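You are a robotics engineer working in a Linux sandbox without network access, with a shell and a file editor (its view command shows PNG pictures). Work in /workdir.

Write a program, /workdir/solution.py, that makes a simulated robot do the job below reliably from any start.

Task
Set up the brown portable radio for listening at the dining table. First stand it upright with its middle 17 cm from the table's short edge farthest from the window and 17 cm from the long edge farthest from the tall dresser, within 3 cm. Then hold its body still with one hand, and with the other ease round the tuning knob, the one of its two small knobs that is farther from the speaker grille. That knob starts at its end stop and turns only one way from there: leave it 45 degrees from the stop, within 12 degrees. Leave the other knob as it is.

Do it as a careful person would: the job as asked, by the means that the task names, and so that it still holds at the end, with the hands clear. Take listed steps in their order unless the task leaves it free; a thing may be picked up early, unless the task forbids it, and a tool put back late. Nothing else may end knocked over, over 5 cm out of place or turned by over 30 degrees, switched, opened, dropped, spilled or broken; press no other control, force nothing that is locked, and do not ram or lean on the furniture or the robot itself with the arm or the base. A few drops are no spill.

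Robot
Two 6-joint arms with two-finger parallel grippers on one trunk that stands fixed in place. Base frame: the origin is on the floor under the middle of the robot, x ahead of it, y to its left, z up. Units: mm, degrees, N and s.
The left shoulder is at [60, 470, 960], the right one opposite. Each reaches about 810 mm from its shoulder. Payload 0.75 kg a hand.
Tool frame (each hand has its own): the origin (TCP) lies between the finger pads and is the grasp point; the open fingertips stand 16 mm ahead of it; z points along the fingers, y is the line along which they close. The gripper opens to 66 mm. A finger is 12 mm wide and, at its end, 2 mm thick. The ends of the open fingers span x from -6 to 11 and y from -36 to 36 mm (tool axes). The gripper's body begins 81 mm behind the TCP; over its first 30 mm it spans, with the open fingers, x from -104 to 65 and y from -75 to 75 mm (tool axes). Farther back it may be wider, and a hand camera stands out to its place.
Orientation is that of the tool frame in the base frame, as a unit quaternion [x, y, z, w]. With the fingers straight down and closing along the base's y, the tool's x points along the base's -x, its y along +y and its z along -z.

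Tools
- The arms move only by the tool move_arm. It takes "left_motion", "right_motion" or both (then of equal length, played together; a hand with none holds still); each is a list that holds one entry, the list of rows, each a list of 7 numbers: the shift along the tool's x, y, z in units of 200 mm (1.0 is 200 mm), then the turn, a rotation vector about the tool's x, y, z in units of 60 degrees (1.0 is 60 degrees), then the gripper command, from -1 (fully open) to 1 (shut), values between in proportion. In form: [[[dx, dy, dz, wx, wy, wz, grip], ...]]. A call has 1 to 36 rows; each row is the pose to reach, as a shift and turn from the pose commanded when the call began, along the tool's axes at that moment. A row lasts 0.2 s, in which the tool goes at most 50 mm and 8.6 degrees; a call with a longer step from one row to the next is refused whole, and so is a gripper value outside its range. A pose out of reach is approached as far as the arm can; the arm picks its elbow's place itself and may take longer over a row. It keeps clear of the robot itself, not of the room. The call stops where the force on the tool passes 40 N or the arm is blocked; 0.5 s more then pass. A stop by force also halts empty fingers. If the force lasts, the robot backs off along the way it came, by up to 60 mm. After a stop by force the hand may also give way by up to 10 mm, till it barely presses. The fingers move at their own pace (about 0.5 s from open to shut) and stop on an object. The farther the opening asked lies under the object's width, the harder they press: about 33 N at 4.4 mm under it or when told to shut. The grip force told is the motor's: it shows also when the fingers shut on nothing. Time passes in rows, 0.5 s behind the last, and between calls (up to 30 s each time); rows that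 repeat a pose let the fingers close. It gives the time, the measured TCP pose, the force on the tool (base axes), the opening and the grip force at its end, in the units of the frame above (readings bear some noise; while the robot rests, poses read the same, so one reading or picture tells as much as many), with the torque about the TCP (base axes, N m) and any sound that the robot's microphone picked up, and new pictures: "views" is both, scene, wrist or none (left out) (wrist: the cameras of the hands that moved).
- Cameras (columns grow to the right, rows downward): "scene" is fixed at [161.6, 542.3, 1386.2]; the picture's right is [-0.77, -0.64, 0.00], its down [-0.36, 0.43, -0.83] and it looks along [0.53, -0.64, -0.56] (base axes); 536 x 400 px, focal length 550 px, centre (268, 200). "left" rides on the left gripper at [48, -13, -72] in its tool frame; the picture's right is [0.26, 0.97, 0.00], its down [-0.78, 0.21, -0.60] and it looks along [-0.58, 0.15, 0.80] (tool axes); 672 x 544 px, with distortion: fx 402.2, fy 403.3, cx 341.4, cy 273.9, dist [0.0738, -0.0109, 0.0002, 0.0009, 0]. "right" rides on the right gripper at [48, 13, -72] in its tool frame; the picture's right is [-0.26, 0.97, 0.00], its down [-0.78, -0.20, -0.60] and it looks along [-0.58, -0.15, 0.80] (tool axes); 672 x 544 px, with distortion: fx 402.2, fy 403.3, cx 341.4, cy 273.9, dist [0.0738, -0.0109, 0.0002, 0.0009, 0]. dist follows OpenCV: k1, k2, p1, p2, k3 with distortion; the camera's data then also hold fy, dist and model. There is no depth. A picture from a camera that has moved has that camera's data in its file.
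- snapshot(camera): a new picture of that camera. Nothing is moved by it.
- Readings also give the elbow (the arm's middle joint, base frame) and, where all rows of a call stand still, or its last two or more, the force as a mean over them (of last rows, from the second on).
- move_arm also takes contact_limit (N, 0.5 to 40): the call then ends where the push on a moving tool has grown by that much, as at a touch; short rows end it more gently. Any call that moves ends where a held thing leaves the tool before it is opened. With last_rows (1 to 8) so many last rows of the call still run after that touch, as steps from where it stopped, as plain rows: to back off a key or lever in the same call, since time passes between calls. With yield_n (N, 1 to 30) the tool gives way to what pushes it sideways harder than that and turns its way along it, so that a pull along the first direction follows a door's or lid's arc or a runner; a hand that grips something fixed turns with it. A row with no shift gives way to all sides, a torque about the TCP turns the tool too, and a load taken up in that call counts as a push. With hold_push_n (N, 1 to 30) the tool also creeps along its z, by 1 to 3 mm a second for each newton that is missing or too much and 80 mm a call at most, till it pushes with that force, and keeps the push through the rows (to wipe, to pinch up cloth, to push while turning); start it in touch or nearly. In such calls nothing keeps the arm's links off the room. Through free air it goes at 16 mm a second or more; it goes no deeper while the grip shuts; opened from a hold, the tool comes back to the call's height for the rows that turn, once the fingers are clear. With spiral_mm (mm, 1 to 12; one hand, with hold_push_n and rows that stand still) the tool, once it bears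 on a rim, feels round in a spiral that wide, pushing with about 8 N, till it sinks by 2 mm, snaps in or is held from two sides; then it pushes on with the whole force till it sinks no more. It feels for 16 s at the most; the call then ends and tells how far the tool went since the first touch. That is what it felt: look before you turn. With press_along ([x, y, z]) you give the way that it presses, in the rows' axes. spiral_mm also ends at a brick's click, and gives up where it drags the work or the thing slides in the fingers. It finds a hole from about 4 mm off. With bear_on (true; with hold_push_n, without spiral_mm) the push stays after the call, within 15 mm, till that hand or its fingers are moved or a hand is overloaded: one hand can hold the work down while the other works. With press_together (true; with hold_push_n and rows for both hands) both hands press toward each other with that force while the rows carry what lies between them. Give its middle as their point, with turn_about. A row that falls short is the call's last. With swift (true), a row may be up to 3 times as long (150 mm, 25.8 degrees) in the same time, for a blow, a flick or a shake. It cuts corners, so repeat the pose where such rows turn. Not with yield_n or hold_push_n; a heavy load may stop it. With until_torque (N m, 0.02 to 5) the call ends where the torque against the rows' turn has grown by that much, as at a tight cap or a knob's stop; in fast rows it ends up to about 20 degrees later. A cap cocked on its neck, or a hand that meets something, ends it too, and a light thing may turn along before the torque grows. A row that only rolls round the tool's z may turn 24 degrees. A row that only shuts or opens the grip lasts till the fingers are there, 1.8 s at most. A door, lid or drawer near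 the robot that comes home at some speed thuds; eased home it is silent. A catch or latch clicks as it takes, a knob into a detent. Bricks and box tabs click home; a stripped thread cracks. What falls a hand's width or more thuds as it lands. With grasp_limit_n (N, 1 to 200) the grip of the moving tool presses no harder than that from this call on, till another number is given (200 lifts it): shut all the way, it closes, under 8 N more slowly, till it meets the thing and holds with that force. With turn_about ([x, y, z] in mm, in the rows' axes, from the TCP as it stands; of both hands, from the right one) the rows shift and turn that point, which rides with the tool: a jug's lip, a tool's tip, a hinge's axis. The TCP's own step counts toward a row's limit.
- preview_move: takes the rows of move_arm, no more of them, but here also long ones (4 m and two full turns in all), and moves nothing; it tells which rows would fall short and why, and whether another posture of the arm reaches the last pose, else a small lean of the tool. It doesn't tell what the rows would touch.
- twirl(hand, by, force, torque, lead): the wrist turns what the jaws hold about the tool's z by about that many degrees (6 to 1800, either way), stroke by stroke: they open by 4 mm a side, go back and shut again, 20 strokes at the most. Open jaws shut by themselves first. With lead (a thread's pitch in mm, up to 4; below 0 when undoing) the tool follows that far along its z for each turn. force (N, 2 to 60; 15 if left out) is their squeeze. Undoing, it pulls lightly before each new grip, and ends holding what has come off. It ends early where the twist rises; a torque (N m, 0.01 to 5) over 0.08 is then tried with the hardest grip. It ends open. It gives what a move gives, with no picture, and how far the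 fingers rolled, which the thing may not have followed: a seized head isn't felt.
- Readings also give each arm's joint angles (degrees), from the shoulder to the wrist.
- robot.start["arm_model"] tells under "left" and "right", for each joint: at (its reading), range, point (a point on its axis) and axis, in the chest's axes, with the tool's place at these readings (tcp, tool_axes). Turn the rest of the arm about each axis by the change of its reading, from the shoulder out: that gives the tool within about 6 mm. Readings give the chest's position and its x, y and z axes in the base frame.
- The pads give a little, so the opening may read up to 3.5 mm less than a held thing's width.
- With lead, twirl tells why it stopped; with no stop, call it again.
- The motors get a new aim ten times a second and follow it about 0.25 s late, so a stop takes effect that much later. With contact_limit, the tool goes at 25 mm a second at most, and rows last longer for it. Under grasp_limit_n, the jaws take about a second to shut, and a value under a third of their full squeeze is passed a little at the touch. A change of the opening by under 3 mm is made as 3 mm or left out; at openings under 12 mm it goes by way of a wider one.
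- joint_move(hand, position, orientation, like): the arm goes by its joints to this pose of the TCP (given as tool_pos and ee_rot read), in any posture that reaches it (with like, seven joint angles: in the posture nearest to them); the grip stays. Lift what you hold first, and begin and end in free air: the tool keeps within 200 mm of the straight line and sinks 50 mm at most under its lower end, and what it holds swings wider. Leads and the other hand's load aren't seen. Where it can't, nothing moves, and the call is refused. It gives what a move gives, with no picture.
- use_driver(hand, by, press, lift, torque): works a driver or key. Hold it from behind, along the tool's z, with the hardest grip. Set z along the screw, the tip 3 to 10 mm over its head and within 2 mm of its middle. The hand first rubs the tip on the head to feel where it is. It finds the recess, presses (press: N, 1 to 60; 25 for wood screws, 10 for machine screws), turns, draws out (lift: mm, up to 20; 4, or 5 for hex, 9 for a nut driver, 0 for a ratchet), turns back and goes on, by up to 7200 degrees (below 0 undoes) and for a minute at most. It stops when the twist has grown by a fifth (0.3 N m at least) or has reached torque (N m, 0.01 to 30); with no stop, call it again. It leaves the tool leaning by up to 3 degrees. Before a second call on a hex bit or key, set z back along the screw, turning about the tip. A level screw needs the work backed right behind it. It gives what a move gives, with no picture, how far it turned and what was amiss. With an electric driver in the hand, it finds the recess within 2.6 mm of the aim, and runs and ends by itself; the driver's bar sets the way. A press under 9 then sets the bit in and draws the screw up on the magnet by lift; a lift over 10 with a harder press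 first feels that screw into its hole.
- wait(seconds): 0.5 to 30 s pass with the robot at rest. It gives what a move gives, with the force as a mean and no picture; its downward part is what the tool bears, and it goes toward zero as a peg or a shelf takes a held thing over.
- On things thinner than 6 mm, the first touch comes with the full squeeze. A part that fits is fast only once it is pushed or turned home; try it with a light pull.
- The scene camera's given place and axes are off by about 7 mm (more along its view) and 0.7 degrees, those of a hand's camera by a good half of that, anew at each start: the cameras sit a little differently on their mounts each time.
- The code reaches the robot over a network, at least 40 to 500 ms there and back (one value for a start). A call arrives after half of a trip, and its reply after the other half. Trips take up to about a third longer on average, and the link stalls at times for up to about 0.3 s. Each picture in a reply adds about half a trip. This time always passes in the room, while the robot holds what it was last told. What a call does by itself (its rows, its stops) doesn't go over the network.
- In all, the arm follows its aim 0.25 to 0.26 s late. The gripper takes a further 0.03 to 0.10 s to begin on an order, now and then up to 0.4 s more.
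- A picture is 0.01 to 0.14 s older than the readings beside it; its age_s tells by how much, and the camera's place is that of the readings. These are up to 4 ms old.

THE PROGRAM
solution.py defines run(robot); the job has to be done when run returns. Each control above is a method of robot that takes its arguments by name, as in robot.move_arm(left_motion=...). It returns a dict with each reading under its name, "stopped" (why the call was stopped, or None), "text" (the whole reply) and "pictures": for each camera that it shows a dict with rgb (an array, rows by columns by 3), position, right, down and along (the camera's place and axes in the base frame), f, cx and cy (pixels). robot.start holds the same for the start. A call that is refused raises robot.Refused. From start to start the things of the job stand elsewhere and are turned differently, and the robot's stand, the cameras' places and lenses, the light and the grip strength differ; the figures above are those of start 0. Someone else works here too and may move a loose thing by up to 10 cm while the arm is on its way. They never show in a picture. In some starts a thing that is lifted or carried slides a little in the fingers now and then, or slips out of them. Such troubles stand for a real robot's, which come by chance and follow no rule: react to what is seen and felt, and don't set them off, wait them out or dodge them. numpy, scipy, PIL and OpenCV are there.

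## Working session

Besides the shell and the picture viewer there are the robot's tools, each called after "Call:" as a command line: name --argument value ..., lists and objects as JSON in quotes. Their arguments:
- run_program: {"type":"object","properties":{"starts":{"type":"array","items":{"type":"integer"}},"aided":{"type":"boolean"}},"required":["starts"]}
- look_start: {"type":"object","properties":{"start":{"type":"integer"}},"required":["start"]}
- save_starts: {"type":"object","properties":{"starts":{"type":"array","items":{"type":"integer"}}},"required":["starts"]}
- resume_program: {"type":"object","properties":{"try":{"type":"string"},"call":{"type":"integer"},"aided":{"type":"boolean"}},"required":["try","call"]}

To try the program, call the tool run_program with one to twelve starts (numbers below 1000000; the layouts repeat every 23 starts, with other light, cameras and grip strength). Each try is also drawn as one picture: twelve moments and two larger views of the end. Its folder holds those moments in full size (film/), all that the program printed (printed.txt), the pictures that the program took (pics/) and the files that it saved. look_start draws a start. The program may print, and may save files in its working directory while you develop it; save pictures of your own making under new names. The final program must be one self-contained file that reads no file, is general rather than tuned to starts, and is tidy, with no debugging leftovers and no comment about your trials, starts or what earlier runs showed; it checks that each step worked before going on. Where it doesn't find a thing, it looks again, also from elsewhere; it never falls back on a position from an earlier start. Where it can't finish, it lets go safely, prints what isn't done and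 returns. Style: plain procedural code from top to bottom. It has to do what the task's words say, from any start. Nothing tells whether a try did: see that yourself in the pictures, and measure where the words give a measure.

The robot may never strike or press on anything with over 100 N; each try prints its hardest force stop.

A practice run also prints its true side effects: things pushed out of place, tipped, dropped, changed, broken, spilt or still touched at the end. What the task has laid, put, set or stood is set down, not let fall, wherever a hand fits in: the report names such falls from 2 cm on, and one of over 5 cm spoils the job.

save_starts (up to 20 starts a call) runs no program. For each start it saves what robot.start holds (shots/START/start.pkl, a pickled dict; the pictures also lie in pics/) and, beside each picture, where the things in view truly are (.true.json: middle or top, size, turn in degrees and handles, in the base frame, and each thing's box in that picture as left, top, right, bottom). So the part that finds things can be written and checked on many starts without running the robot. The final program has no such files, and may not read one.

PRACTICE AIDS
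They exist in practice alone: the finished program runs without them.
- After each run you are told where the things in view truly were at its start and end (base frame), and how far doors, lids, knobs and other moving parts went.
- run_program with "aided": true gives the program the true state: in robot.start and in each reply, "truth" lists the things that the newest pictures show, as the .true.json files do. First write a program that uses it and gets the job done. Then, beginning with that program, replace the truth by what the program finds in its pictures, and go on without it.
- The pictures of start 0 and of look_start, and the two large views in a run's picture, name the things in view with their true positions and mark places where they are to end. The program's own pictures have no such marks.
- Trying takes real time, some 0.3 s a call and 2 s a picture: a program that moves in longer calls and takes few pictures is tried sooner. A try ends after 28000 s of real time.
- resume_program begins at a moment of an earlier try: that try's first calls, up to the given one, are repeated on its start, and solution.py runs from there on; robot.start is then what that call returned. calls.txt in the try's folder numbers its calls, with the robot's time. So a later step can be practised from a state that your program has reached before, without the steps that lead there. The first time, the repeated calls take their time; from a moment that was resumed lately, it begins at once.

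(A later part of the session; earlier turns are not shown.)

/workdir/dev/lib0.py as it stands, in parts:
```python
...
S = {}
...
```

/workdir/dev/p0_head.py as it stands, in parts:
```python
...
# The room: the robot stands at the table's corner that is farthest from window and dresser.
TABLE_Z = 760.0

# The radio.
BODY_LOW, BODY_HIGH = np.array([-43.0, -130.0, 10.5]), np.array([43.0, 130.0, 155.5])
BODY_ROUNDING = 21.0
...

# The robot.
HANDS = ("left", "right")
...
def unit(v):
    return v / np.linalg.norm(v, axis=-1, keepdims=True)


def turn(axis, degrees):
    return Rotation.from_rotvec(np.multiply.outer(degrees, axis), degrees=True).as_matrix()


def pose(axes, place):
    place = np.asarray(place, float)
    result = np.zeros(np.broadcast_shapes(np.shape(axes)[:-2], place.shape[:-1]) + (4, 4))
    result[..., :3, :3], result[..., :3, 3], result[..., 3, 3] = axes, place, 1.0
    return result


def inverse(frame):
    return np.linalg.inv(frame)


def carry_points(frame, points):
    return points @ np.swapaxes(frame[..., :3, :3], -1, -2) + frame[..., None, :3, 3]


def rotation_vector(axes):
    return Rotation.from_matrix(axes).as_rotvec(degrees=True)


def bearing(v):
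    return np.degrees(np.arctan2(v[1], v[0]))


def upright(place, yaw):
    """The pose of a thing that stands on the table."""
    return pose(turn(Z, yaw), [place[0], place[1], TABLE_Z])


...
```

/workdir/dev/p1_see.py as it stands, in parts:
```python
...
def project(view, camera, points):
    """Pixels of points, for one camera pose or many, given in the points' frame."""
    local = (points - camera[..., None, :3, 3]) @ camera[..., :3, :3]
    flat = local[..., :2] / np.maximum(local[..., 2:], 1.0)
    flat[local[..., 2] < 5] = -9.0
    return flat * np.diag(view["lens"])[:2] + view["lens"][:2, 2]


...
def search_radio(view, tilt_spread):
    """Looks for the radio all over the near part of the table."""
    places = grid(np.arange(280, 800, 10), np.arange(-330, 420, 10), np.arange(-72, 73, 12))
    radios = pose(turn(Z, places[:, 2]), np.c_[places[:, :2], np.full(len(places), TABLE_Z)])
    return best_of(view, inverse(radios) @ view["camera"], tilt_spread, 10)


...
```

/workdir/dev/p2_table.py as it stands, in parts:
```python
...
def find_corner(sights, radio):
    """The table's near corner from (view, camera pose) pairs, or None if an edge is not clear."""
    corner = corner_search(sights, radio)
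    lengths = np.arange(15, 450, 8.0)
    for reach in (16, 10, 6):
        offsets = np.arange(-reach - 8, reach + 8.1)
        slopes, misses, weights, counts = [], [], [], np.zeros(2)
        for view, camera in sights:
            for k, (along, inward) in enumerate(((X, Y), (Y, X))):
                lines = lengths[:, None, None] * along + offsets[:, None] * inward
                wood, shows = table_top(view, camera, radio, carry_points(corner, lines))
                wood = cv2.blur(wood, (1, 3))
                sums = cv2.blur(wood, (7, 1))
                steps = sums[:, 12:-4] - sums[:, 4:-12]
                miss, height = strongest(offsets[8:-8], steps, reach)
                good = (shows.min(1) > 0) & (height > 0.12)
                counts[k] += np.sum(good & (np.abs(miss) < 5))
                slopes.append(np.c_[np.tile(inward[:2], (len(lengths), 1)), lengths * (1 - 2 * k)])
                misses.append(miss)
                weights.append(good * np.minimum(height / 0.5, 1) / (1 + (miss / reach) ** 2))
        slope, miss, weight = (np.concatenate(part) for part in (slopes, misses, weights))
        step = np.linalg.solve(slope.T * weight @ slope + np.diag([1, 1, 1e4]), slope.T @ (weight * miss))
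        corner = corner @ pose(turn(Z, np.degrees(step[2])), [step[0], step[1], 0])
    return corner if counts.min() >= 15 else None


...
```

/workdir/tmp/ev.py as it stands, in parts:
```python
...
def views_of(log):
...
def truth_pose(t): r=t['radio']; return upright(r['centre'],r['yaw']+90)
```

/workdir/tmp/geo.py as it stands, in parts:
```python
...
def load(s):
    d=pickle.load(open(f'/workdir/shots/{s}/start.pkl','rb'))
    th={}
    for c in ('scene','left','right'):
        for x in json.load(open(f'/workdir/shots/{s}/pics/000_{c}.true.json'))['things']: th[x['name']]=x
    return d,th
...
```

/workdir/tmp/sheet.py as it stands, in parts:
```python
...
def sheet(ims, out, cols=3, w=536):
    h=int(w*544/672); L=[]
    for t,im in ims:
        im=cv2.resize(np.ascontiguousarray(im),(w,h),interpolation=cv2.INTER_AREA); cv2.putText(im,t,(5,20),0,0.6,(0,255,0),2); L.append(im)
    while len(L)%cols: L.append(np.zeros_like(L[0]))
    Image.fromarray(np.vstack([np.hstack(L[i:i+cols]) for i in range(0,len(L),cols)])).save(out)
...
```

```bash
cd /workdir; python3 - <<'E'
import re
s=open('dev/p0_head.py').read()
old=s[s.index('BODY_LOW, BODY_HIGH'):s.index('# The robot.')]
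new='''BODY_LOW, BODY_HIGH = np.array([-43.5, -130.0, 8.5]), np.array([43.5, 130.0, 155.7])
BODY_ROUNDING = 21.0
FRONT_X = -43.8
GRILLE = (-44.8, -18.3, 112.9, 27.2, 137.1)  # x, then from and to in y and in z
DISPLAY = (-43.2, -108.5, -41.9, 98.8, 131.0)
TUNING_KNOB, VOLUME_KNOB = np.array([-57.3, -98.7, 56.0]), np.array([-57.3, -51.7, 56.0])  # faces
KNOB_RADIUS, KNOB_FOOT_RADIUS = 13.1, 12.8
HANDLE_Z, HANDLE_RADIUS, HANDLE_HALF = 183.0, 5.0, 68.0  # its straight part

'''
open('dev/p0_head.py','w').write(s.replace(old,new))
E
cat tmp/geo.py; cat tmp/sheet.py; cat tmp/cal.py | head -60; python3 -c "
import pickle
l=pickle.load(open('runs/004_start1/log.pkl','rb'))
print([ (e['tag'],list(e['pictures'])) for e in l])
import json
print(json.dumps(l[2]['truth'],indent=0)[:3000].replace('\n',' '))
"
```

```text
import pickle, json, numpy as np, cv2
from PIL import Image
def load(s):
    d=pickle.load(open(f'/workdir/shots/{s}/start.pkl','rb'))
    th={}
    for c in ('scene','left','right'):
        for x in json.load(open(f'/workdir/shots/{s}/pics/000_{c}.true.json'))['things']: th[x['name']]=x
    return d,th
def proj(p,P):
    R=np.array([p['right'],p['down'],p['along']]); q=(np.atleast_2d(P)-np.array(p['position']))@R.T
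    x=q[:,0]/q[:,2];y=q[:,1]/q[:,2]
    if 'dist' in p:
        k1,k2,p1,p2,k3=p['dist'];r2=x*x+y*y;g=1+k1*r2+k2*r2*r2
        x,y=x*g+2*p1*x*y+p2*(r2+2*x*x),y*g+p1*(r2+2*y*y)+2*p2*x*y
    return np.c_[p['f']*x+p['cx'],p.get('fy',p['f'])*y+p['cy']],q[:,2]
import sys, pickle, numpy as np, cv2
from PIL import Image
def sheet(ims, out, cols=3, w=536):
    h=int(w*544/672); L=[]
    for t,im in ims:
        im=cv2.resize(np.ascontiguousarray(im),(w,h),interpolation=cv2.INTER_AREA); cv2.putText(im,t,(5,20),0,0.6,(0,255,0),2); L.append(im)
    while len(L)%cols: L.append(np.zeros_like(L[0]))
    Image.fromarray(np.vstack([np.hstack(L[i:i+cols]) for i in range(0,len(L),cols)])).save(out)
if __name__=='__main__':
    log=pickle.load(open(sys.argv[1]+'/log.pkl','rb'))
    want=sys.argv[2].split(',')
    ims=[(f"{i} {e['tag']} {c}",p['rgb']) for i,e in enumerate(log) for c,p in e['pictures'].items() if f"{e['tag']}:{c}" in want or e['tag'] in want or c in want or f"{i}:{c}" in want]
    sheet(ims,'/workdir/tmp/a.png',int(sys.argv[3]) if len(sys.argv)>3 else 3,int(sys.argv[4]) if len(sys.argv)>4 else 536)
import ev
from ev import *
np.set_printoptions(precision=1,suppress=True,linewidth=200)
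VS=[]
for d in sorted(glob.glob('../runs/004_*'))+['../runs/003_start0']:
    V=views_of(pickle.load(open(d+'/log.pkl','rb')))
    for c in HANDS:
        W=[v for v in V if v['cam']==c]; (d[-2:],c,[(W[k]['mount'][:3,3]-W[k]['nom'][:3,3]).round(1).tolist()+[round(W[k]['mq'],2).item()] for k in (0,1,2,-1)])
    for v in V:
        if v['tag'].startswith('gap') or v['tag'] in('f','pre1','pre2','pre3','start','top2','away') or (v['cam']=='scene' and v['tag']!='survey'): continue
        T=truth_pose(v['truth']); fit=refind_radio(v,T)
        if fit['sure']: v['fit']=fit['camera']; v['true']=inverse(T)@v['camera']; v['name']=d[-2:]+v['tag']+v['cam']; VS.append(v)
print(len(VS))
names='hx z0 z1 r gx gy0 gy1 gz0 gz1 dx dy0 dy1 dz0 dz1 kx ky1 kr hz fx kr2'.split()
x=np.array([43,9,155.5,20,45,-18.5,113,27.5,137.8,43,-108.6,-42,99,131.4,59,-52.1,12.7,184,43,13.5])
def setp(x):
    m=dict(zip(names,x))
    ev.BODY_LOW=np.array([-m['hx'],-130,m['z0']]);ev.BODY_HIGH=np.array([m['hx'],130,m['z1']]);ev.BODY_ROUNDING=m['r']
    ev.GRILLE=(-m['gx'],m['gy0'],m['gy1'],m['gz0'],m['gz1']);ev.DISPLAY=(-m['dx'],m['dy0'],m['dy1'],m['dz0'],m['dz1'])
    ev.TUNING_KNOB=np.array([-m['kx'],-98.8,56]);ev.VOLUME_KNOB=np.array([-m['kx'],m['ky1'],56]);ev.KNOB_RADIUS=m['kr']
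    ev.HANDLE_Z=m['hz'];ev.FRONT_X=-m['fx'];ev.KNOB_FOOT_RADIUS=m['kr2']
for it,reach in enumerate((5,5,5,4,4,4,3,3,3,3,3,3)):
    A=np.diag([1e6 if n in('hx','kx','ky1','fx') else .3 for n in names]); b=np.zeros(len(x)); sh=[]
    for v in VS:
        setp(x); sp=[.7,.7,.7,8,8,8] if v['cam']=='scene' else [4,4,4,15,15,10]
        f=follow_outline(v,v['fit'],v['true'],sp,[reach+1,reach]); cam=v['fit']=f['camera']; sh.append((f['front_share'],f['share']))
        P,D,O,F=radio_outline(cam[:3,3]); px,n=edge_normals(v,cam,P,D,O); shows=sample(v['free'],px)>0
        off,st=steps_across(v['cues'],px,n,reach); st=np.where(F[:,None],1.5*st[...,0]+.2*st[...,1],.6*np.linalg.norm(st,axis=2)); miss,h=strongest(off,st,reach)
        w=shows*(h>.06)*np.minimum(h/.2,1)/(1+(2*miss/reach)**2)**2/2
        J=[]
        for k in range(len(x)):
            y=x.copy(); y[k]+=1e-4; setp(y); Q=radio_outline(cam[:3,3])[0]
            J.append(((project(v,cam,Q)-px)*n).sum(1)/1e-4 if len(Q)==len(P) else np.zeros(len(P)))
        for k in range(6):
            e=np.zeros(6); e[k]=1e-4; c2=pose(Rotation.from_rotvec(e[:3],degrees=True).as_matrix()@cam[:3,:3],cam[:3,3]+e[3:]); J.append(((project(v,c2,P)-px)*n).sum(1)/1e-4)
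        J=np.array(J).T; J[~shows]=0; H=J.T*w@J; g=J.T@(w*miss); N=len(x); Pp=np.diag(1/np.square(sp))
        away=np.r_[rotation_vector(cam[:3,:3]@v['true'][:3,:3].T),cam[:3,3]-v['true'][:3,3]]
        Hi=np.linalg.inv(H[N:,N:]+Pp); A+=H[:N,:N]-H[:N,N:]@Hi@H[N:,:N]; b+=g[:N]-H[:N,N:]@Hi@(g[N:]-Pp@away)
    x=x+1.5*np.linalg.solve(A,b)
    if it%3==2: print(np.mean(sh,0).round(3).tolist(),dict(zip(names,x.round(1).tolist())))
setp(x)
for v in VS:
    if v['name'][:2] in('t4',): print(v['name'],rotation_vector(v['fit'][:3,:3]@v['true'][:3,:3].T),v['fit'][:3,3]-v['true'][:3,3])
sheet([(v['name'],drawfit(v,v['fit'])) for v in VS if v['name'] in ('t4k1right','t8k3right','t0sideright','t8pre0left')],'a.png',2,760)
[('start', ['scene', 'right', 'left']), ('survey', ['scene', 'right', 'left']), ('pre0', ['left']), ('pre1', ['left']), ('pre2', ['left']), ('pre3', ['scene', 'left']), ('k0', ['right']), ('k1', ['right']), ('k2', ['right']), ('k3', ['scene', 'right']), ('k4', ['right']), ('f', ['right', 'left']), ('gap44', ['right', 'left']), ('gap22', ['right', 'left']), ('gap0', ['right', 'left'])]
{ "radio": { "name": "radio", "centre": [ 523.0, -64.0, 856.0 ], "size": [ 260.0, 86.0, 192.0 ], "yaw": -90.0, "tilt": 0, "foot_top_z": [ 760.0, 952.0 ], "handles": [ [ 523.0, -64.0, 944.0 ] ] }, "dining table": { "name": "dining table", "top": [ 1061.0, 283.0, 760.0 ], "size": [ 1420.0, 820.0 ], "yaw": -135.0 }, "radio tuning knob": { "name": "radio tuning knob", "centre": [ 472.0, -163.0, 816.0 ], "handles": [ [ 470.0, -163.0, 816.0 ] ], "moves": "turns", "axis": [ 1.0, 0.0, 0.0 ], "pivot": [ 480.0, -163.0, 816.0 ], "now": 0.0, "shut_open": [ 0.0, 270.0 ] }, "radio volume knob": { "name": "radio volume knob", "centre": [ 472.0, -116.0, 816.0 ], "handles": [ [ 470.0, -116.0, 816.0 ]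 ], "moves": "turns", "axis": [ 1.0, 0.0, 0.0 ], "pivot": [ 480.0, -116.0, 816.0 ], "now": 0.0, "shut_open": [ 0.0, 270.0 ] } }
```

```bash
cd /workdir/tmp; cat > t4.py <<'E'
from ev import *
np.set_printoptions(precision=1,suppress=True,linewidth=200)
def true_corner(t):
    a=np.array([1,1,0])/2**.5; b=np.array([1,-1,0])/2**.5
    return np.array(t['dining table']['top'])-750*a-450*b
ims=[]
for d in sorted(glob.glob('../runs/004_*')):
    V=views_of(pickle.load(open(d+'/log.pkl','rb'))); print(d)
    tr=V[-1]['truth']; T=truth_pose(tr)
    if 'dining table' not in tr: print('no table'); continue
    C=true_corner(tr); S={}
    for v in V:
        if v['tag'] not in ('survey','pre0','k0','f'): continue
        fit=search_radio(v,1.0 if v['cam']=='scene' else 3.5)
        if fit['sure']: S[v['tag']+v['cam']]=(v,T@fit['camera'])
    for keys in [[k] for k in S]+[[k for k in S if k.startswith('survey')]]:
        t=time.time(); c=find_corner([S[k] for k in keys],T)
        print('  ',keys,None if c is None else (c[:3,3]-C,round(bearing(c[:3,0]),1),'goal err',carry_points(c,np.array([[170,170,0.]]))[0]-C-[240.4,0,0]),'%.1fs'%(time.time()-t))
        if len(keys)>1:
            for k in keys:
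                v,cam=S[k]; im=np.clip(np.exp(v['light'])-15,0,255).astype(np.uint8); im[v['free']==0]//=2
                if c is not None:
                  for a in (X,Y):
                    for u in project(v,cam,carry_points(c,np.arange(0,500,15)[:,None]*a)):
                        if abs(u).max()<3000: cv2.circle(im,tuple(int(round(q)) for q in u),2,(0,255,0),-1)
                ims.append((d[-2:]+k,im))
sheet(ims,'a.png',4,450)
E
python3 t4.py
```

```text
../runs/004_start1
   ['surveyscene'] (array([-36.1, -22.2,   0. ]), np.float64(-45.7), 'goal err', array([-36.1, -25.1,   0. ])) 0.3s
   ['surveyright'] None 0.3s
   ['surveyleft'] (array([-4.1, 12.8,  0. ]), np.float64(-45.9), 'goal err', array([-4.1,  8.8,  0. ])) 0.3s
   ['pre0left'] None 0.2s
   ['k0right'] None 0.2s
   ['fright'] None 0.2s
   ['surveyscene', 'surveyright', 'surveyleft'] (array([-6.2,  8.1,  0. ]), np.float64(-45.7), 'goal err', array([-6.2,  5.2,  0. ])) 0.7s
../runs/004_start15
   ['surveyscene'] None 0.2s
   ['surveyright'] (array([-6.9, -5.7,  0. ]), np.float64(-44.9), 'goal err', array([-6.9, -5.2,  0. ])) 0.3s
   ['surveyleft'] None 0.3s
   ['pre0left'] None 0.2s
   ['k0right'] None 0.2s
   ['fright'] None 0.2s
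   ['surveyscene', 'surveyright', 'surveyleft'] (array([-14.3,  -8.6,   0. ]), np.float64(-43.0), 'goal err', array([-14.5,  -0.3,   0. ])) 0.8s
../runs/004_start16
   ['surveyscene'] None 0.3s
   ['surveyright'] (array([ -3.7, -10.5,   0. ]), np.float64(-44.3), 'goal err', array([-3.7, -7.7,  0. ])) 0.3s
   ['surveyleft'] (array([-11.5,   9.2,   0. ]), np.float64(-45.2), 'goal err', array([-11.4,   8.2,   0. ])) 0.3s
   ['pre0left'] None 0.3s
   ['k0right'] None 0.2s
   ['fleft'] None 0.3s
   ['surveyscene', 'surveyright', 'surveyleft'] (array([-5.9, 15.9,  0. ]), np.float64(-47.3), 'goal err', array([-6.1,  6.4,  0. ])) 0.8s
../runs/004_start22
   ['surveyright'] (array([ -7.3, -10.2,   0. ]), np.float64(-44.7), 'goal err', array([-7.3, -8.9,  0. ])) 0.3s
   ['surveyleft'] (array([-8.7, 11.8,  0. ]), np.float64(-45.5), 'goal err', array([-8.6,  9.8,  0. ])) 0.3s
   ['pre0left'] (array([101.2, -93.4,   0. ]), np.float64(-45.5), 'goal err', array([101.2, -95.4,   0. ])) 0.2s
   ['k0right'] None 0.2s
   ['fright'] None 0.3s
   ['fleft'] None 0.3s
   ['surveyright', 'surveyleft'] (array([-8.3,  0.3,  0. ]), np.float64(-45.5), 'goal err', array([-8.3, -1.6,  0. ])) 0.5s
../runs/004_start4
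   ['surveyscene'] None 0.3s
   ['surveyright'] (array([-10.3,  -8.4,   0. ]), np.float64(-45.5), 'goal err', array([-10.3, -10.6,   0. ])) 0.3s
   ['surveyleft'] None 0.3s
   ['pre0left'] (array([100.1, -89.4,   0. ]), np.float64(-47.1), 'goal err', array([100. , -98.2,   0. ])) 0.3s
   ['k0right'] None 0.3s
   ['fleft'] None 0.3s
   ['surveyscene', 'surveyright', 'surveyleft'] (array([-4.3,  0.8,  0. ]), np.float64(-45.1), 'goal err', array([-4.3,  0.5,  0. ])) 0.8s
../runs/004_start8
   ['surveyscene'] (array([-22.9,  24.3,   0. ]), np.float64(-45.6), 'goal err', array([-22.9,  21.8,   0. ])) 0.2s
   ['surveyright'] (array([-3. , -4.1,  0. ]), np.float64(-46.0), 'goal err', array([-3. , -8.2,  0. ])) 0.3s
   ['surveyleft'] None 0.3s
   ['pre0left'] (array([ 35.8, -28. ,   0. ]), np.float64(-45.5), 'goal err', array([ 35.8, -30.2,   0. ])) 0.2s
   ['k0right'] None 0.2s
   ['fleft'] None 0.2s
   ['surveyscene', 'surveyright', 'surveyleft'] (array([-9. ,  6.3,  0. ]), np.float64(-45.3), 'goal err', array([-9. ,  5.2,  0. ])) 0.7s
```

View /workdir/tmp/a.png

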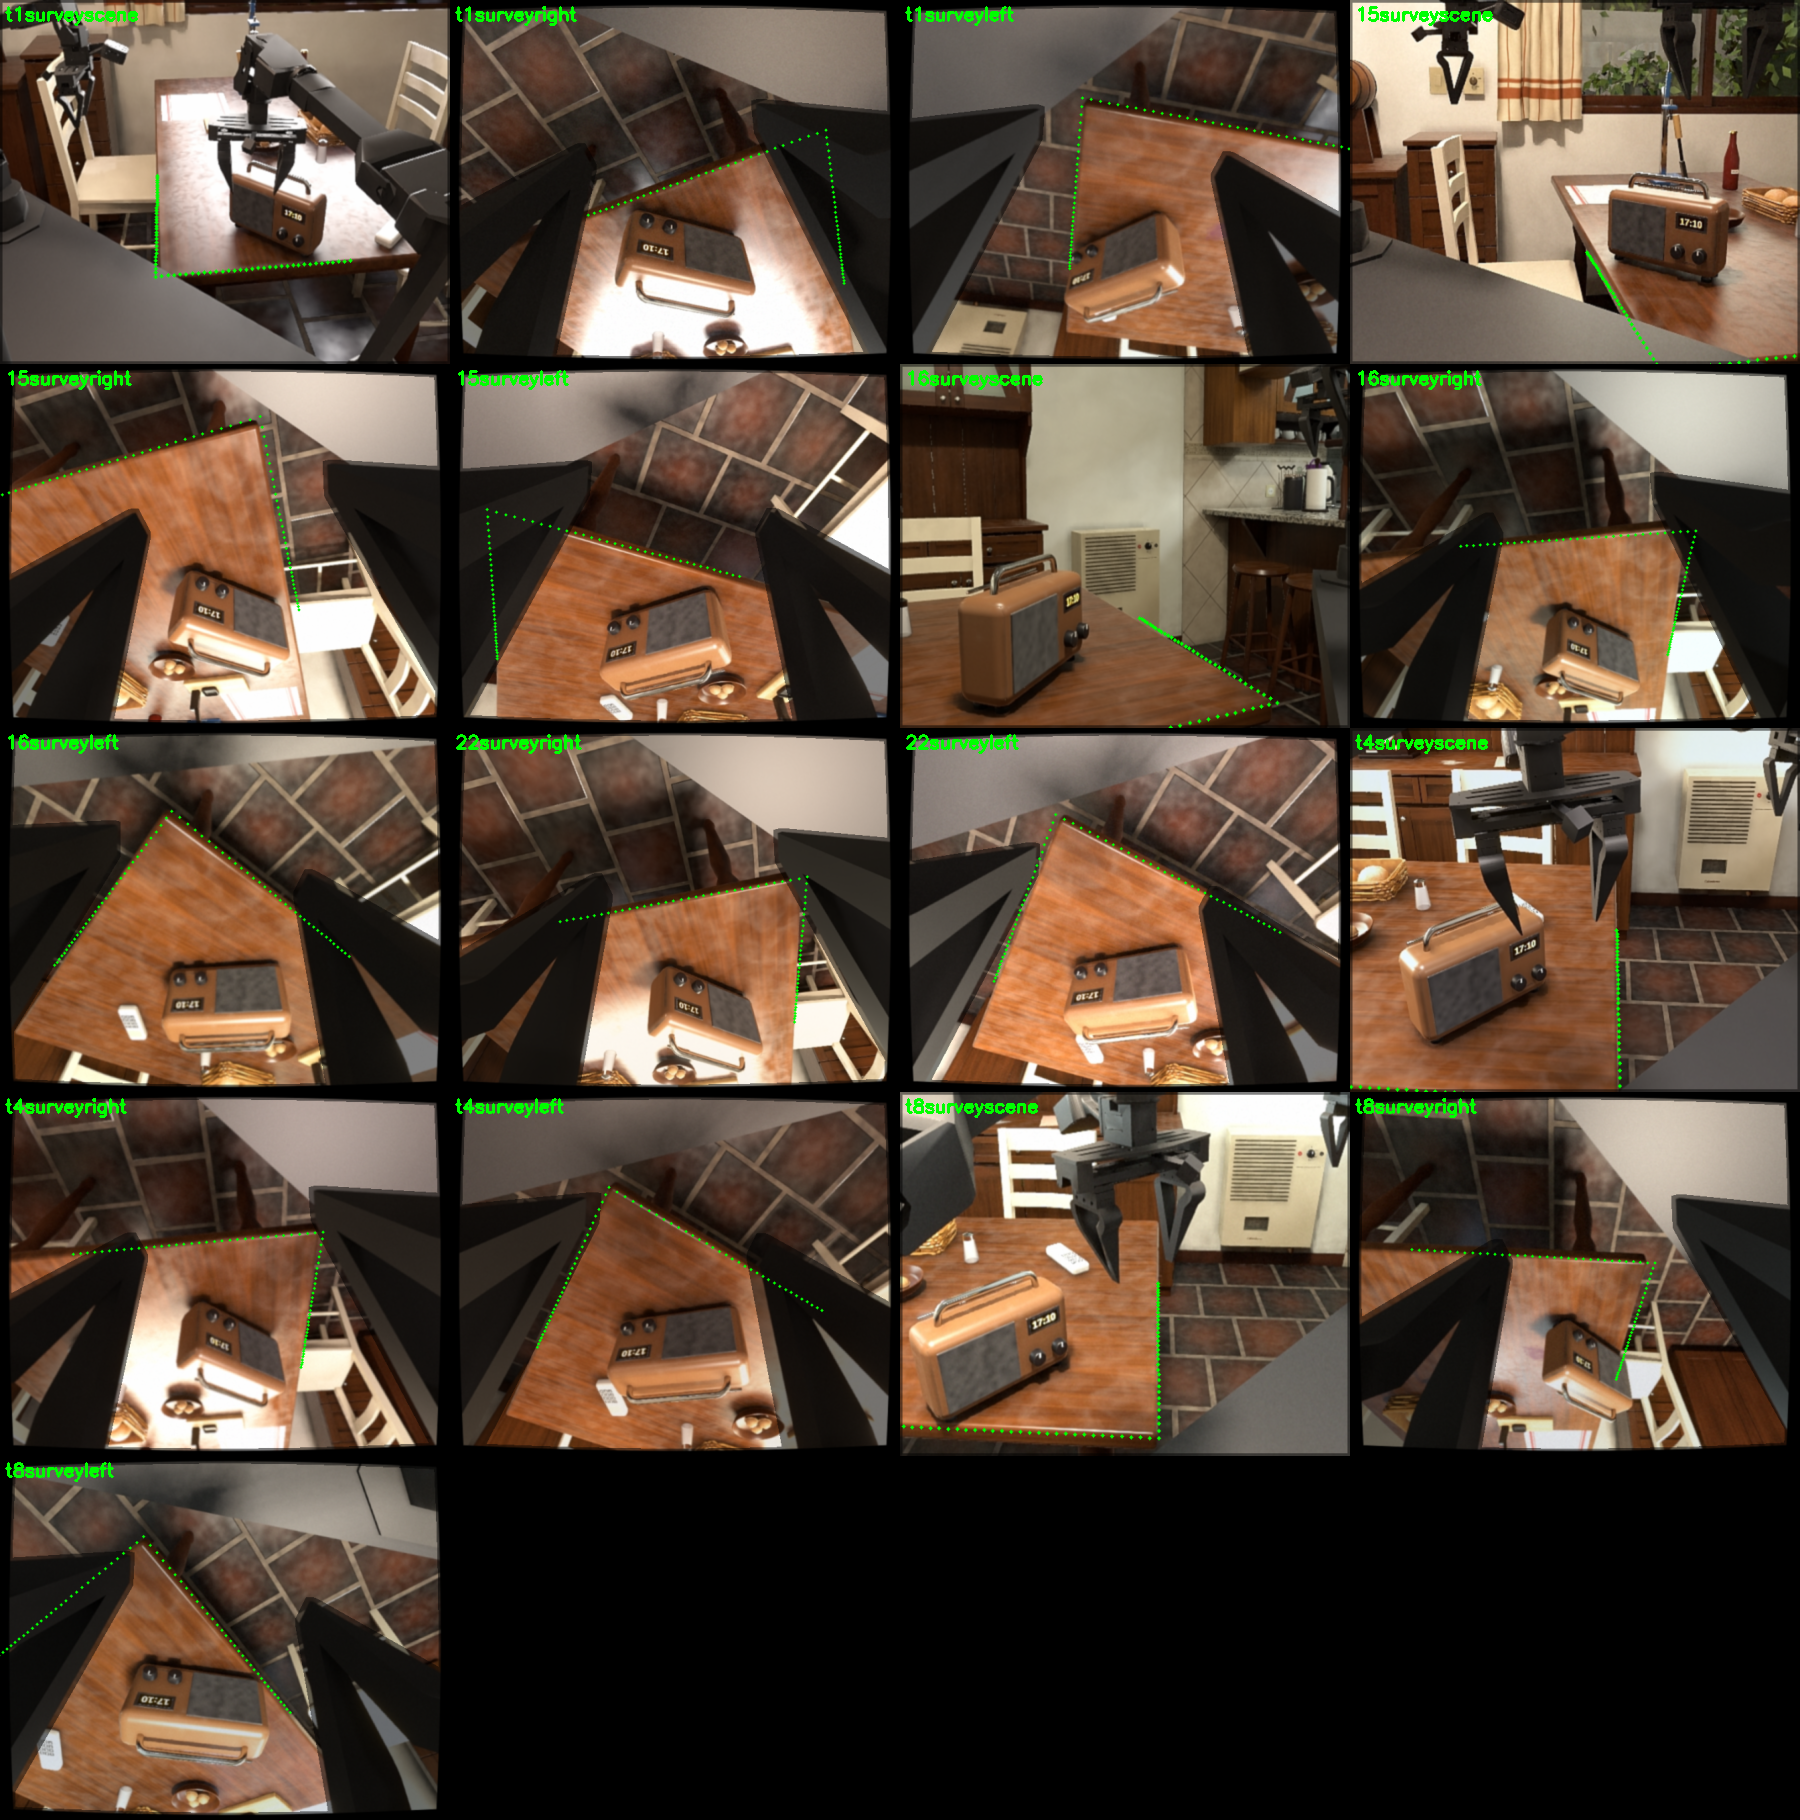

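```bash
cd /workdir; python3 - <<'E'
s=open('dev/p2_table.py').read()
s=s.replace('''                misses.append(miss)
                weights.append(good * np.minimum(height / 0.5, 1) / (1 + (miss / reach) ** 2))
''','''                misses.append(miss + rim)
                weights.append(good * np.minimum(height / 0.5, 1) / (1 + (miss / reach) ** 2)
                               / (1 + (rim / 4) ** 2))
''')
s=s.replace('''                lines = lengths[:, None, None] * along + offsets[:, None] * inward
''','''                eye = (inverse(corner) @ camera)[:3, 3]
                rim = max(-eye @ inward, 0) * TABLE_RIM / (eye[2] + TABLE_RIM)
                lines = lengths[:, None, None] * along + (offsets[:, None] - rim) * inward
''').replace("misses.append(miss + rim)","misses.append(miss)")
open('dev/p2_table.py','w').write(s)
s=open('dev/p0_head.py').read()
s=s.replace("TABLE_Z = 760.0\n","TABLE_Z = 760.0\nTABLE_RIM = 22.0  # how much of the top's side shows as wood from beyond the edge\n")
open('dev/p0_head.py','w').write(s)
E
cd tmp; python3 t4.py | grep -v None | grep -v pre0; python3 - <<'E'
from geo import *
a=np.array([1,1,0])/2**.5; b=np.array([1,-1,0])/2**.5
for s in range(23):
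    d,th=load(s)
    if 'dining table' not in th and s+23<40: th={**load(s+23)[1],**th}
    g=(np.array(th['dining table']['top'])-750*a-450*b+[240.4,0,0])[:2].round() if 'dining table' in th else None
    r=th.get('radio',{}).get('centre')
    print(s,r and r[:2],g,None if g is None or r is None else (g-r[:2]), d['left_tool_pos'],d['right_tool_pos'], [(k,(np.array(v['centre'][:2])-r[:2]).round().tolist()) for k,v in th.items() if r and 'centre' in v and 'radio' not in k and np.linalg.norm(np.array(v['centre'][:2])-r[:2])<420])
E
```

```text
../runs/004_start1
   ['surveyleft'] (array([1.8, 6.8, 0. ]), np.float64(-46.0), 'goal err', array([1.8, 2.6, 0. ])) 0.3s
   ['surveyscene', 'surveyright', 'surveyleft'] (array([-2.2,  8.2,  0. ]), np.float64(-45.4), 'goal err', array([-2.2,  6.4,  0. ])) 0.7s
../runs/004_start15
   ['surveyright'] (array([-2.1, -1.4,  0. ]), np.float64(-44.8), 'goal err', array([-2.1, -0.6,  0. ])) 0.3s
   ['surveyscene', 'surveyright', 'surveyleft'] (array([-2.5, -2. ,  0. ]), np.float64(-44.6), 'goal err', array([-2.5, -0.5,  0. ])) 0.8s
../runs/004_start16
   ['surveyleft'] (array([-5.1,  4.2,  0. ]), np.float64(-45.4), 'goal err', array([-5.1,  2.6,  0. ])) 0.3s
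   ['surveyscene', 'surveyright', 'surveyleft'] (array([1.7, 5.2, 0. ]), np.float64(-45.7), 'goal err', array([1.7, 2. , 0. ])) 0.7s
../runs/004_start22
   ['surveyright'] (array([ -6.5, -12.7,   0. ]), np.float64(-44.2), 'goal err', array([-6.5, -9.4,  0. ])) 0.3s
   ['surveyleft'] (array([-2.1,  6.5,  0. ]), np.float64(-45.7), 'goal err', array([-2.1,  3.5,  0. ])) 0.3s
   ['surveyright', 'surveyleft'] (array([-0.4,  0.6,  0. ]), np.float64(-45.2), 'goal err', array([-0.4, -0.3,  0. ])) 0.5s
../runs/004_start4
   ['surveyright'] (array([-4.8, -9.3,  0. ]), np.float64(-44.4), 'goal err', array([-4.8, -7. ,  0. ])) 0.3s
   ['surveyscene', 'surveyright', 'surveyleft'] (array([-0.2, -1.3,  0. ]), np.float64(-44.9), 'goal err', array([-0.2, -1. ,  0. ])) 0.8s
../runs/004_start8
   ['surveyscene'] (array([-7.6,  8.3,  0. ]), np.float64(-45.6), 'goal err', array([-7.5,  6. ,  0. ])) 0.2s
   ['surveyright'] (array([-0.2, -7.4,  0. ]), np.float64(-44.5), 'goal err', array([-0.2, -5.4,  0. ])) 0.3s
   ['surveyscene', 'surveyright', 'surveyleft'] (array([ 0.8, -0.6,  0. ]), np.float64(-45.5), 'goal err', array([ 0.8, -2.6,  0. ])) 0.8s
0 [600.0, 59.0] [488. 106.] [-112.   47.] [317.9, 156.1, 1031.8] [334.0, -115.7, 1004.3] []
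1 [523.0, -64.0] [453.  71.] [-70. 135.] [341.0, 95.6, 1020.6] [339.3, -245.0, 1091.5] []
2 [600.0, -22.0] [453.  71.] [-147.   93.] [281.6, 69.9, 1069.1] [315.8, -160.6, 1048.1] []
3 [477.0, 182.0] [488. 106.] [ 11. -76.] [335.8, 291.9, 1076.1] [350.8, -43.9, 983.5] []
4 [531.0, 116.0] [453.  71.] [-78. -45.] [410.8, 258.4, 982.2] [339.0, -102.7, 1020.1] []
5 [520.0, -13.0] [453.  71.] [-67.  84.] [342.5, 91.2, 997.9] [321.3, -148.1, 1056.2] []
6 [455.0, 110.0] [453.  -0.] [  -2. -110.] [338.8, 245.6, 1013.8] [329.7, -128.7, 1049.6] []
7 [455.0, -18.0] [453.  71.] [-2. 89.] [341.4, 94.8, 1031.8] [366.6, -201.2, 1033.8] []
8 [523.0, 237.0] [488. 106.] [ -35. -131.] [428.9, 367.4, 1037.1] [287.7, -34.5, 1050.4] []
9 [456.0, -1.0] [523.  -0.] [67.  1.] [330.5, 128.3, 1041.6] [379.7, -274.8, 1083.5] []
10 [600.0, 216.0] [453.  71.] [-147. -145.] [338.5, 246.4, 1050.2] [347.1, -67.8, 960.3] [('cordless phone', [128.0, -307.0])]
11 [581.0, -3.0] [488.  35.] [-93.  38.] [331.1, 126.1, 985.4] [324.9, -141.2, 1034.0] []
12 [537.0, -1.0] [453. -71.] [-84. -70.] [353.9, 685.1, 1033.1] [362.4, -207.1, 1016.1] []
13 [544.0, 23.0] [453. -70.] [-91. -93.] [338.5, 104.1, 988.4] [326.3, -136.6, 1000.6] []
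14 [521.0, 199.0] [453.  71.] [ -68. -128.] [333.1, 253.2, 1082.4] [347.0, -67.8, 960.7] []
15 [567.0, 22.0] [ 453. -141.] [-114. -163.] [348.7, 687.9, 954.8] [353.1, -223.9, 1029.0] []
16 [636.0, 170.0] [488. 106.] [-148.  -64.] [334.4, 251.4, 1026.8] [287.3, -39.8, 1046.2] []
17 [523.0, 28.0] [523. 142.] [  0. 114.] [310.2, 171.8, 1063.7] [320.6, -150.2, 1037.2] []
18 [571.0, 215.0] [488. 106.] [ -83. -109.] [382.3, 279.5, 1052.5] [353.2, -27.0, 987.9] []
19 [384.0, 69.0] [453.  71.] [69.  2.] [311.0, 170.5, 1054.5] [281.0, -72.5, 1039.5] []
20 [554.0, 154.0] [488. 106.] [-66. -48.] [392.3, 314.6, 1043.1] [286.7, -44.0, 1045.5] []
21 [503.0, 191.0] [453.  71.] [ -50. -120.] [328.7, 319.5, 1007.1] [283.4, -63.2, 1084.8] []
22 [568.0, 91.0] [453.  71.] [-115.  -20.] [325.4, 139.8, 1008.7] [336.8, -108.8, 1002.3] []
```

```bash
cd /workdir/tmp; python3 - <<'E'
from geo import *
d,th=load(0)
import pprint
for j in (d['arm_model']['right'] if isinstance(d['arm_model']['right'],list) else d['arm_model']['right'].items()): print(j)
import pickle
for s in (1,8,15):
  l=pickle.load(open(f'../runs/004_start{s}/log.pkl','rb'))
  for e in l:
    if e['tag'] in('survey','k0','k1','k2','k3','k4'): print(s,e['tag'],e['r']['right_joint angles'],e['r']['right_tool_pos'],e['r']['right_ft_force'])
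print(l[3]['r']['text'])
E
```

```text
('at', [52.17, 18.39, 0.0, 75.79, 0.25, 86.55, 51.98])
('range', [[-175.0, 175.0], [-104.0, 70.0], [0.0, 0.0], [2.0, 178.0], [-175.0, 175.0], [-105.0, 126.0], [-175.0, 175.0]])
('point', [[60.0, -470.0, -48.0], [60.0, -470.0, 0.0], [60.0, -470.0, 0.0], [152.7, -350.6, 265.9], [275.1, -193.1, 251.3], [336.2, -114.3, 244.1], [335.1, -115.1, 139.3]])
('axis', [[0.0, 0.0, 1.0], [-0.7898, 0.6134, 0.0], [0.0, 0.0, 0.0], [-0.7898, 0.6134, 0.0], [0.6117, 0.7877, -0.0728], [-0.7896, 0.6136, 0.0043], [-0.0112, -0.0074, -0.9999]])
('slides', [False, False, False, False, False, False, False])
('tcp', [334.1, -115.8, 44.3])
('tool_axes', [[-0.9999, -0.0021, 0.0104], [-0.0022, 1.0, -0.0074], [-0.0104, -0.0074, -0.9999]])
1 survey [67.3, -15.5, 0.0, 94.9, -0.7, 100.5, 31.5] [167.7, -219.2, 1120.4] [5.6, 11.0, 6.0]
1 k0 [59.3, -11.3, 0.0, 124.6, -27.8, 47.0, 59.8] [296.8, -204.9, 974.3] [-0.3, 1.8, 6.8]
1 k1 [60.3, 11.5, 0.0, 131.0, -95.2, 39.1, 132.0] [369.1, -181.0, 887.9] [0.3, -2.6, 5.5]
1 k2 [65.2, 33.0, 0.0, 111.3, -84.8, 61.6, 115.1] [399.8, -152.2, 849.1] [-3.4, -10.6, 4.4]
1 k3 [62.0, 36.0, 0.0, 108.4, -87.2, 60.1, 114.9] [424.4, -153.9, 838.3] [-5.9, -10.4, 5.9]
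1 k4 [56.7, 28.0, 0.0, 126.6, -117.8, 47.6, 175.1] [411.9, -172.5, 833.8] [6.3, 8.4, -9.0]
8 survey [66.9, -16.3, 0.0, 94.1, -0.1, 100.5, 2.8] [167.0, -220.1, 1128.3] [3.8, 11.0, 8.1]
8 k0 [75.1, 46.9, 0.0, 39.3, -26.0, 79.2, 61.4] [299.7, 95.3, 967.8] [-7.6, -31.3, -7.4]
8 k1 [75.6, 57.9, 0.0, 44.3, -56.2, 63.8, 85.9] [364.8, 116.9, 890.3] [-7.8, -28.5, 1.7]
8 k2 [75.6, 69.6, 0.0, 23.8, -55.9, 72.0, 76.4] [375.5, 127.1, 880.8] [-7.0, -30.8, 2.5]
8 k3 [75.6, 70.0, 0.0, 23.1, -55.9, 72.3, 76.0] [375.8, 127.1, 880.8] [0.8, 2.0, 3.4]
8 k4 [73.1, 69.3, 0.0, 38.4, -69.5, 58.3, 118.1] [407.5, 124.0, 830.8] [5.3, 22.0, -5.3]
15 survey [67.3, -15.6, 0.0, 94.1, -0.8, 100.3, 23.9] [168.9, -217.4, 1125.3] [6.0, 12.3, 7.3]
15 k0 [60.2, 6.1, 0.0, 105.2, -27.0, 50.0, 59.2] [339.2, -122.0, 969.1] [-6.5, -9.9, 0.2]
15 k1 [61.0, 23.8, 0.0, 108.4, -83.4, 39.5, 117.1] [413.9, -92.5, 894.5] [-1.6, -4.2, 4.9]
15 k2 [64.6, 45.9, 0.0, 83.7, -77.6, 63.7, 98.5] [445.8, -64.8, 848.0] [-6.8, -16.8, 5.6]
15 k3 [62.1, 48.2, 0.0, 81.2, -78.5, 61.9, 97.9] [468.0, -68.8, 838.3] [-8.0, -16.4, 6.3]
15 k4 [57.9, 38.0, 0.0, 104.9, -107.8, 43.5, 163.0] [454.5, -87.9, 830.6] [7.2, 14.3, -10.9]
t: 9.7
left_tool_pos: [458.9, 117.5, 1020.6]
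left_ee_rot: [0.706, 0.591, -0.067, 0.384]
left_ft_force: [2.5, -2.1, 8.1]
left_wrist_torque: [0.22, 0.27, -0.26]
left_finger_gap: 66.1
left_finger_force: 0.0
left_joint angles: [34.9, 10.1, 0.0, 96.4, 32.2, 34.8, -85.6]
left_elbow: [151.1, 406.2, 1244.9]
right_tool_pos: [168.8, -217.4, 1125.3]
right_ee_rot: [-0.368, 0.93, 0.003, 0.013]
right_ft_force: [5.9, 12.1, 7.3]
right_wrist_torque: [0.34, -0.16, -0.05]
right_finger_gap: 66.1
right_finger_force: 0.0
right_joint angles: [67.3, -15.6, 0.0, 94.1, -0.8, 100.3, 23.9]
right_elbow: [50.9, -492.0, 1264.9]
left joints allow a turn about the tool's z of: [90.0, -260.0]
chest position: [-0.0, 0.2, 960.1]
chest axes: [[1.0, 0.0, 0.0], [0.0, 1.0, 0.0], [0.0, 0.0, 1.0]]
```

```bash
cd /workdir; python3 tmp/sheet.py runs/004_start4 pre0,pre1,pre2,pre3,k0,k1,k2,k3,k4 4 450
```

```text
(no output)
```

View /workdir/tmp/a.png

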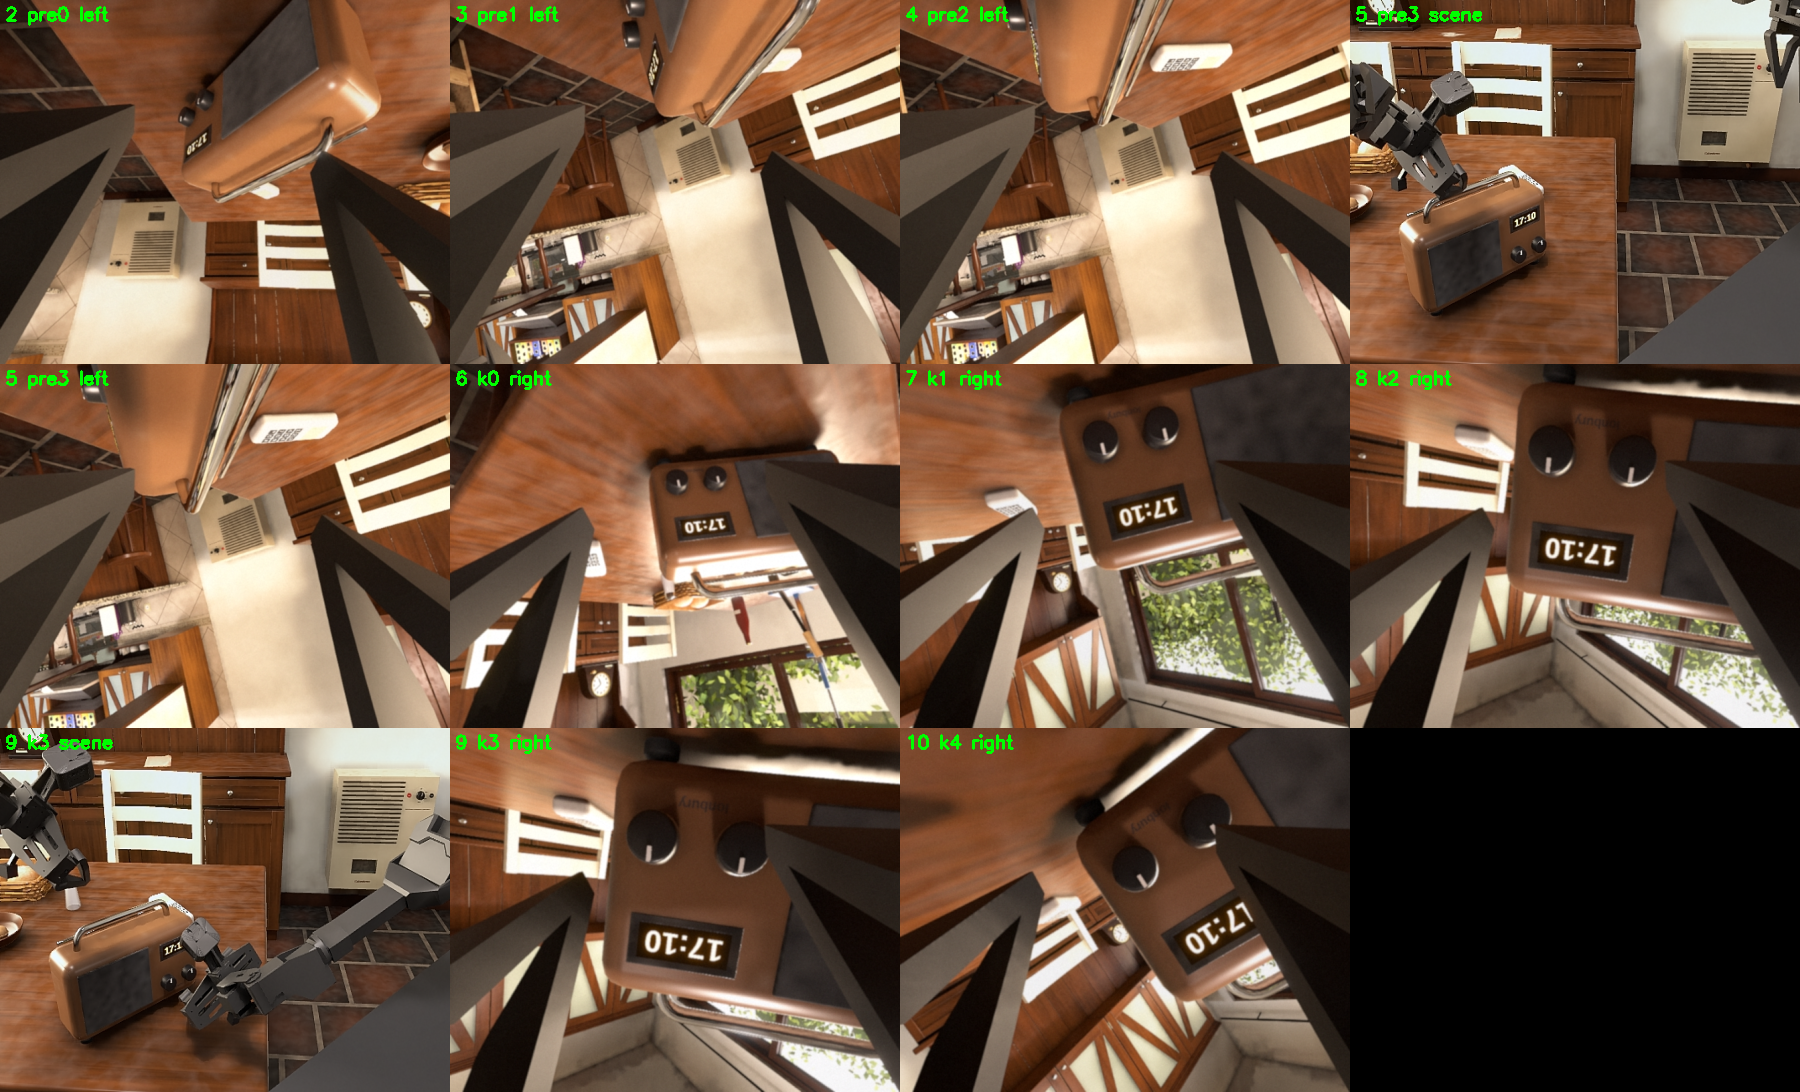

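```bash
cd /workdir/tmp; cat > kin.py <<'E'
from ev import *
from geo import load
from scipy.optimize import least_squares
M=load(0)[0]['arm_model']
def fk(h,q):
    m=M[h]; T=np.eye(4)
    for a,p,ax,v in zip(m['at'],m['point'],m['axis'],q):
        if not any(ax): continue
        R=turn(unit(np.array(ax)),v-a); T=T@pose(R,np.array(p)-R@p)
    return pose(np.eye(3),[0,0,960])@T@pose(Rotation.from_matrix(np.array(m['tool_axes']).T).as_matrix(),m['tcp'])
def ik(h,T,q0):
    def f(q):
        D=fk(h,np.insert(q,2,0)); return np.r_[D[:3,3]-T[:3,3],3*rotation_vector(D[:3,:3]@T[:3,:3].T)]
    r=least_squares(f,np.delete(q0,2)); return np.insert(r.x,2,0),np.linalg.norm(r.fun)
if __name__=='__main__':
  np.set_printoptions(precision=0,suppress=True,linewidth=200)
  for g in ((453,-141),(523,-141),(453,0),(453,71),(453,142),(523,0),(488,106),(523,142)):
    for yaw in (0,12,24):
        R=upright(g,yaw); out=[]
        for roll in (-25,25):
            T=R@pose(turn(X,roll)@turn(Y,-64)@FINGERS_DOWN,TUNING_KNOB+[-5,0,0])
            q,e=ik('right',T,np.array([60,30,0,100,-85,50,115.])); out.append(q)
        print(g,yaw,np.delete(out[0],2),np.delete(out[1],2))
E
python3 kin.py
```

```text
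(453, -141) 0 [ 61.  33. 129. -99.  62. 133.] [  52.   29.  142. -137.   60.  201.]
(453, -141) 12 [  52.   31.  135. -122.   59.  140.] [  38.   29.  144. -164.   60.  205.]
(453, -141) 24 [  41.   30.  138. -148.   56.  146.] [  25.   30.  141. -192.   57.  209.]
(523, -141) 0 [  50.   36.  120. -106.   57.  127.] [  41.   32.  132. -145.   53.  197.]
(523, -141) 12 [  42.   34.  125. -129.   52.  135.] [  30.   32.  132. -173.   50.  205.]
(523, -141) 24 [  33.   34.  126. -154.   48.  143.] [  20.   33.  127. -200.   48.  215.]
(453, 0) 0 [ 70.  44.  98. -82.  66. 111.] [  66.   37.  115. -112.   53.  180.]
(453, 0) 12 [ 65.  40. 108. -99.  57. 118.] [  57.   35.  121. -137.   48.  190.]
(453, 0) 24 [  58.   38.  114. -120.   49.  126.] [  47.   35.  122. -164.   44.  201.]
(453, 71) 0 [ 72.  53.  78. -75.  71. 100.] [  70.   44.   99. -101.   52.  167.]
(453, 71) 12 [ 69.  48.  90. -89.  58. 106.] [  63.   41.  107. -124.   44.  178.]
(453, 71) 24 [  63.   44.   98. -107.   48.  113.] [  55.   40.  109. -151.   38.  192.]
(453, 142) 0 [ 75.  67.  48. -70.  77.  85.] [ 72.  53.  79. -90.  53. 153.]
(453, 142) 12 [ 71.  58.  68. -80.  62.  92.] [  67.   48.   89. -110.   42.  163.]
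(453, 142) 24 [ 67.  53.  79. -95.  48.  98.] [  60.   46.   94. -136.   32.  178.]
(523, 0) 0 [ 62.  48.  90. -85.  62. 105.] [  57.   41.  107. -118.   47.  176.]
(523, 0) 12 [  56.   44.   99. -103.   51.  113.] [  48.   39.  111. -144.   41.  189.]
(523, 0) 24 [  50.   42.  104. -124.   42.  122.] [  40.   39.  111. -174.   36.  204.]
(488, 106) 0 [ 70.  61.  60. -73.  71.  90.] [ 67.  50.  86. -97.  50. 158.]
(488, 106) 12 [ 66.  54.  76. -85.  57.  96.] [  61.   46.   94. -119.   39.  169.]
(488, 106) 24 [  61.   50.   85. -102.   45.  103.] [  53.   45.   97. -147.   31.  186.]
(523, 142) 0 [ 68.  75.  31. -70.  74.  74.] [ 65.  57.  70. -90.  47. 146.]
(523, 142) 12 [ 64.  63.  56. -80.  57.  83.] [  59.   53.   79. -110.   35.  158.]
(523, 142) 24 [ 60.  58.  68. -93.  43.  90.] [  53.   51.   82. -139.   24.  176.]
```

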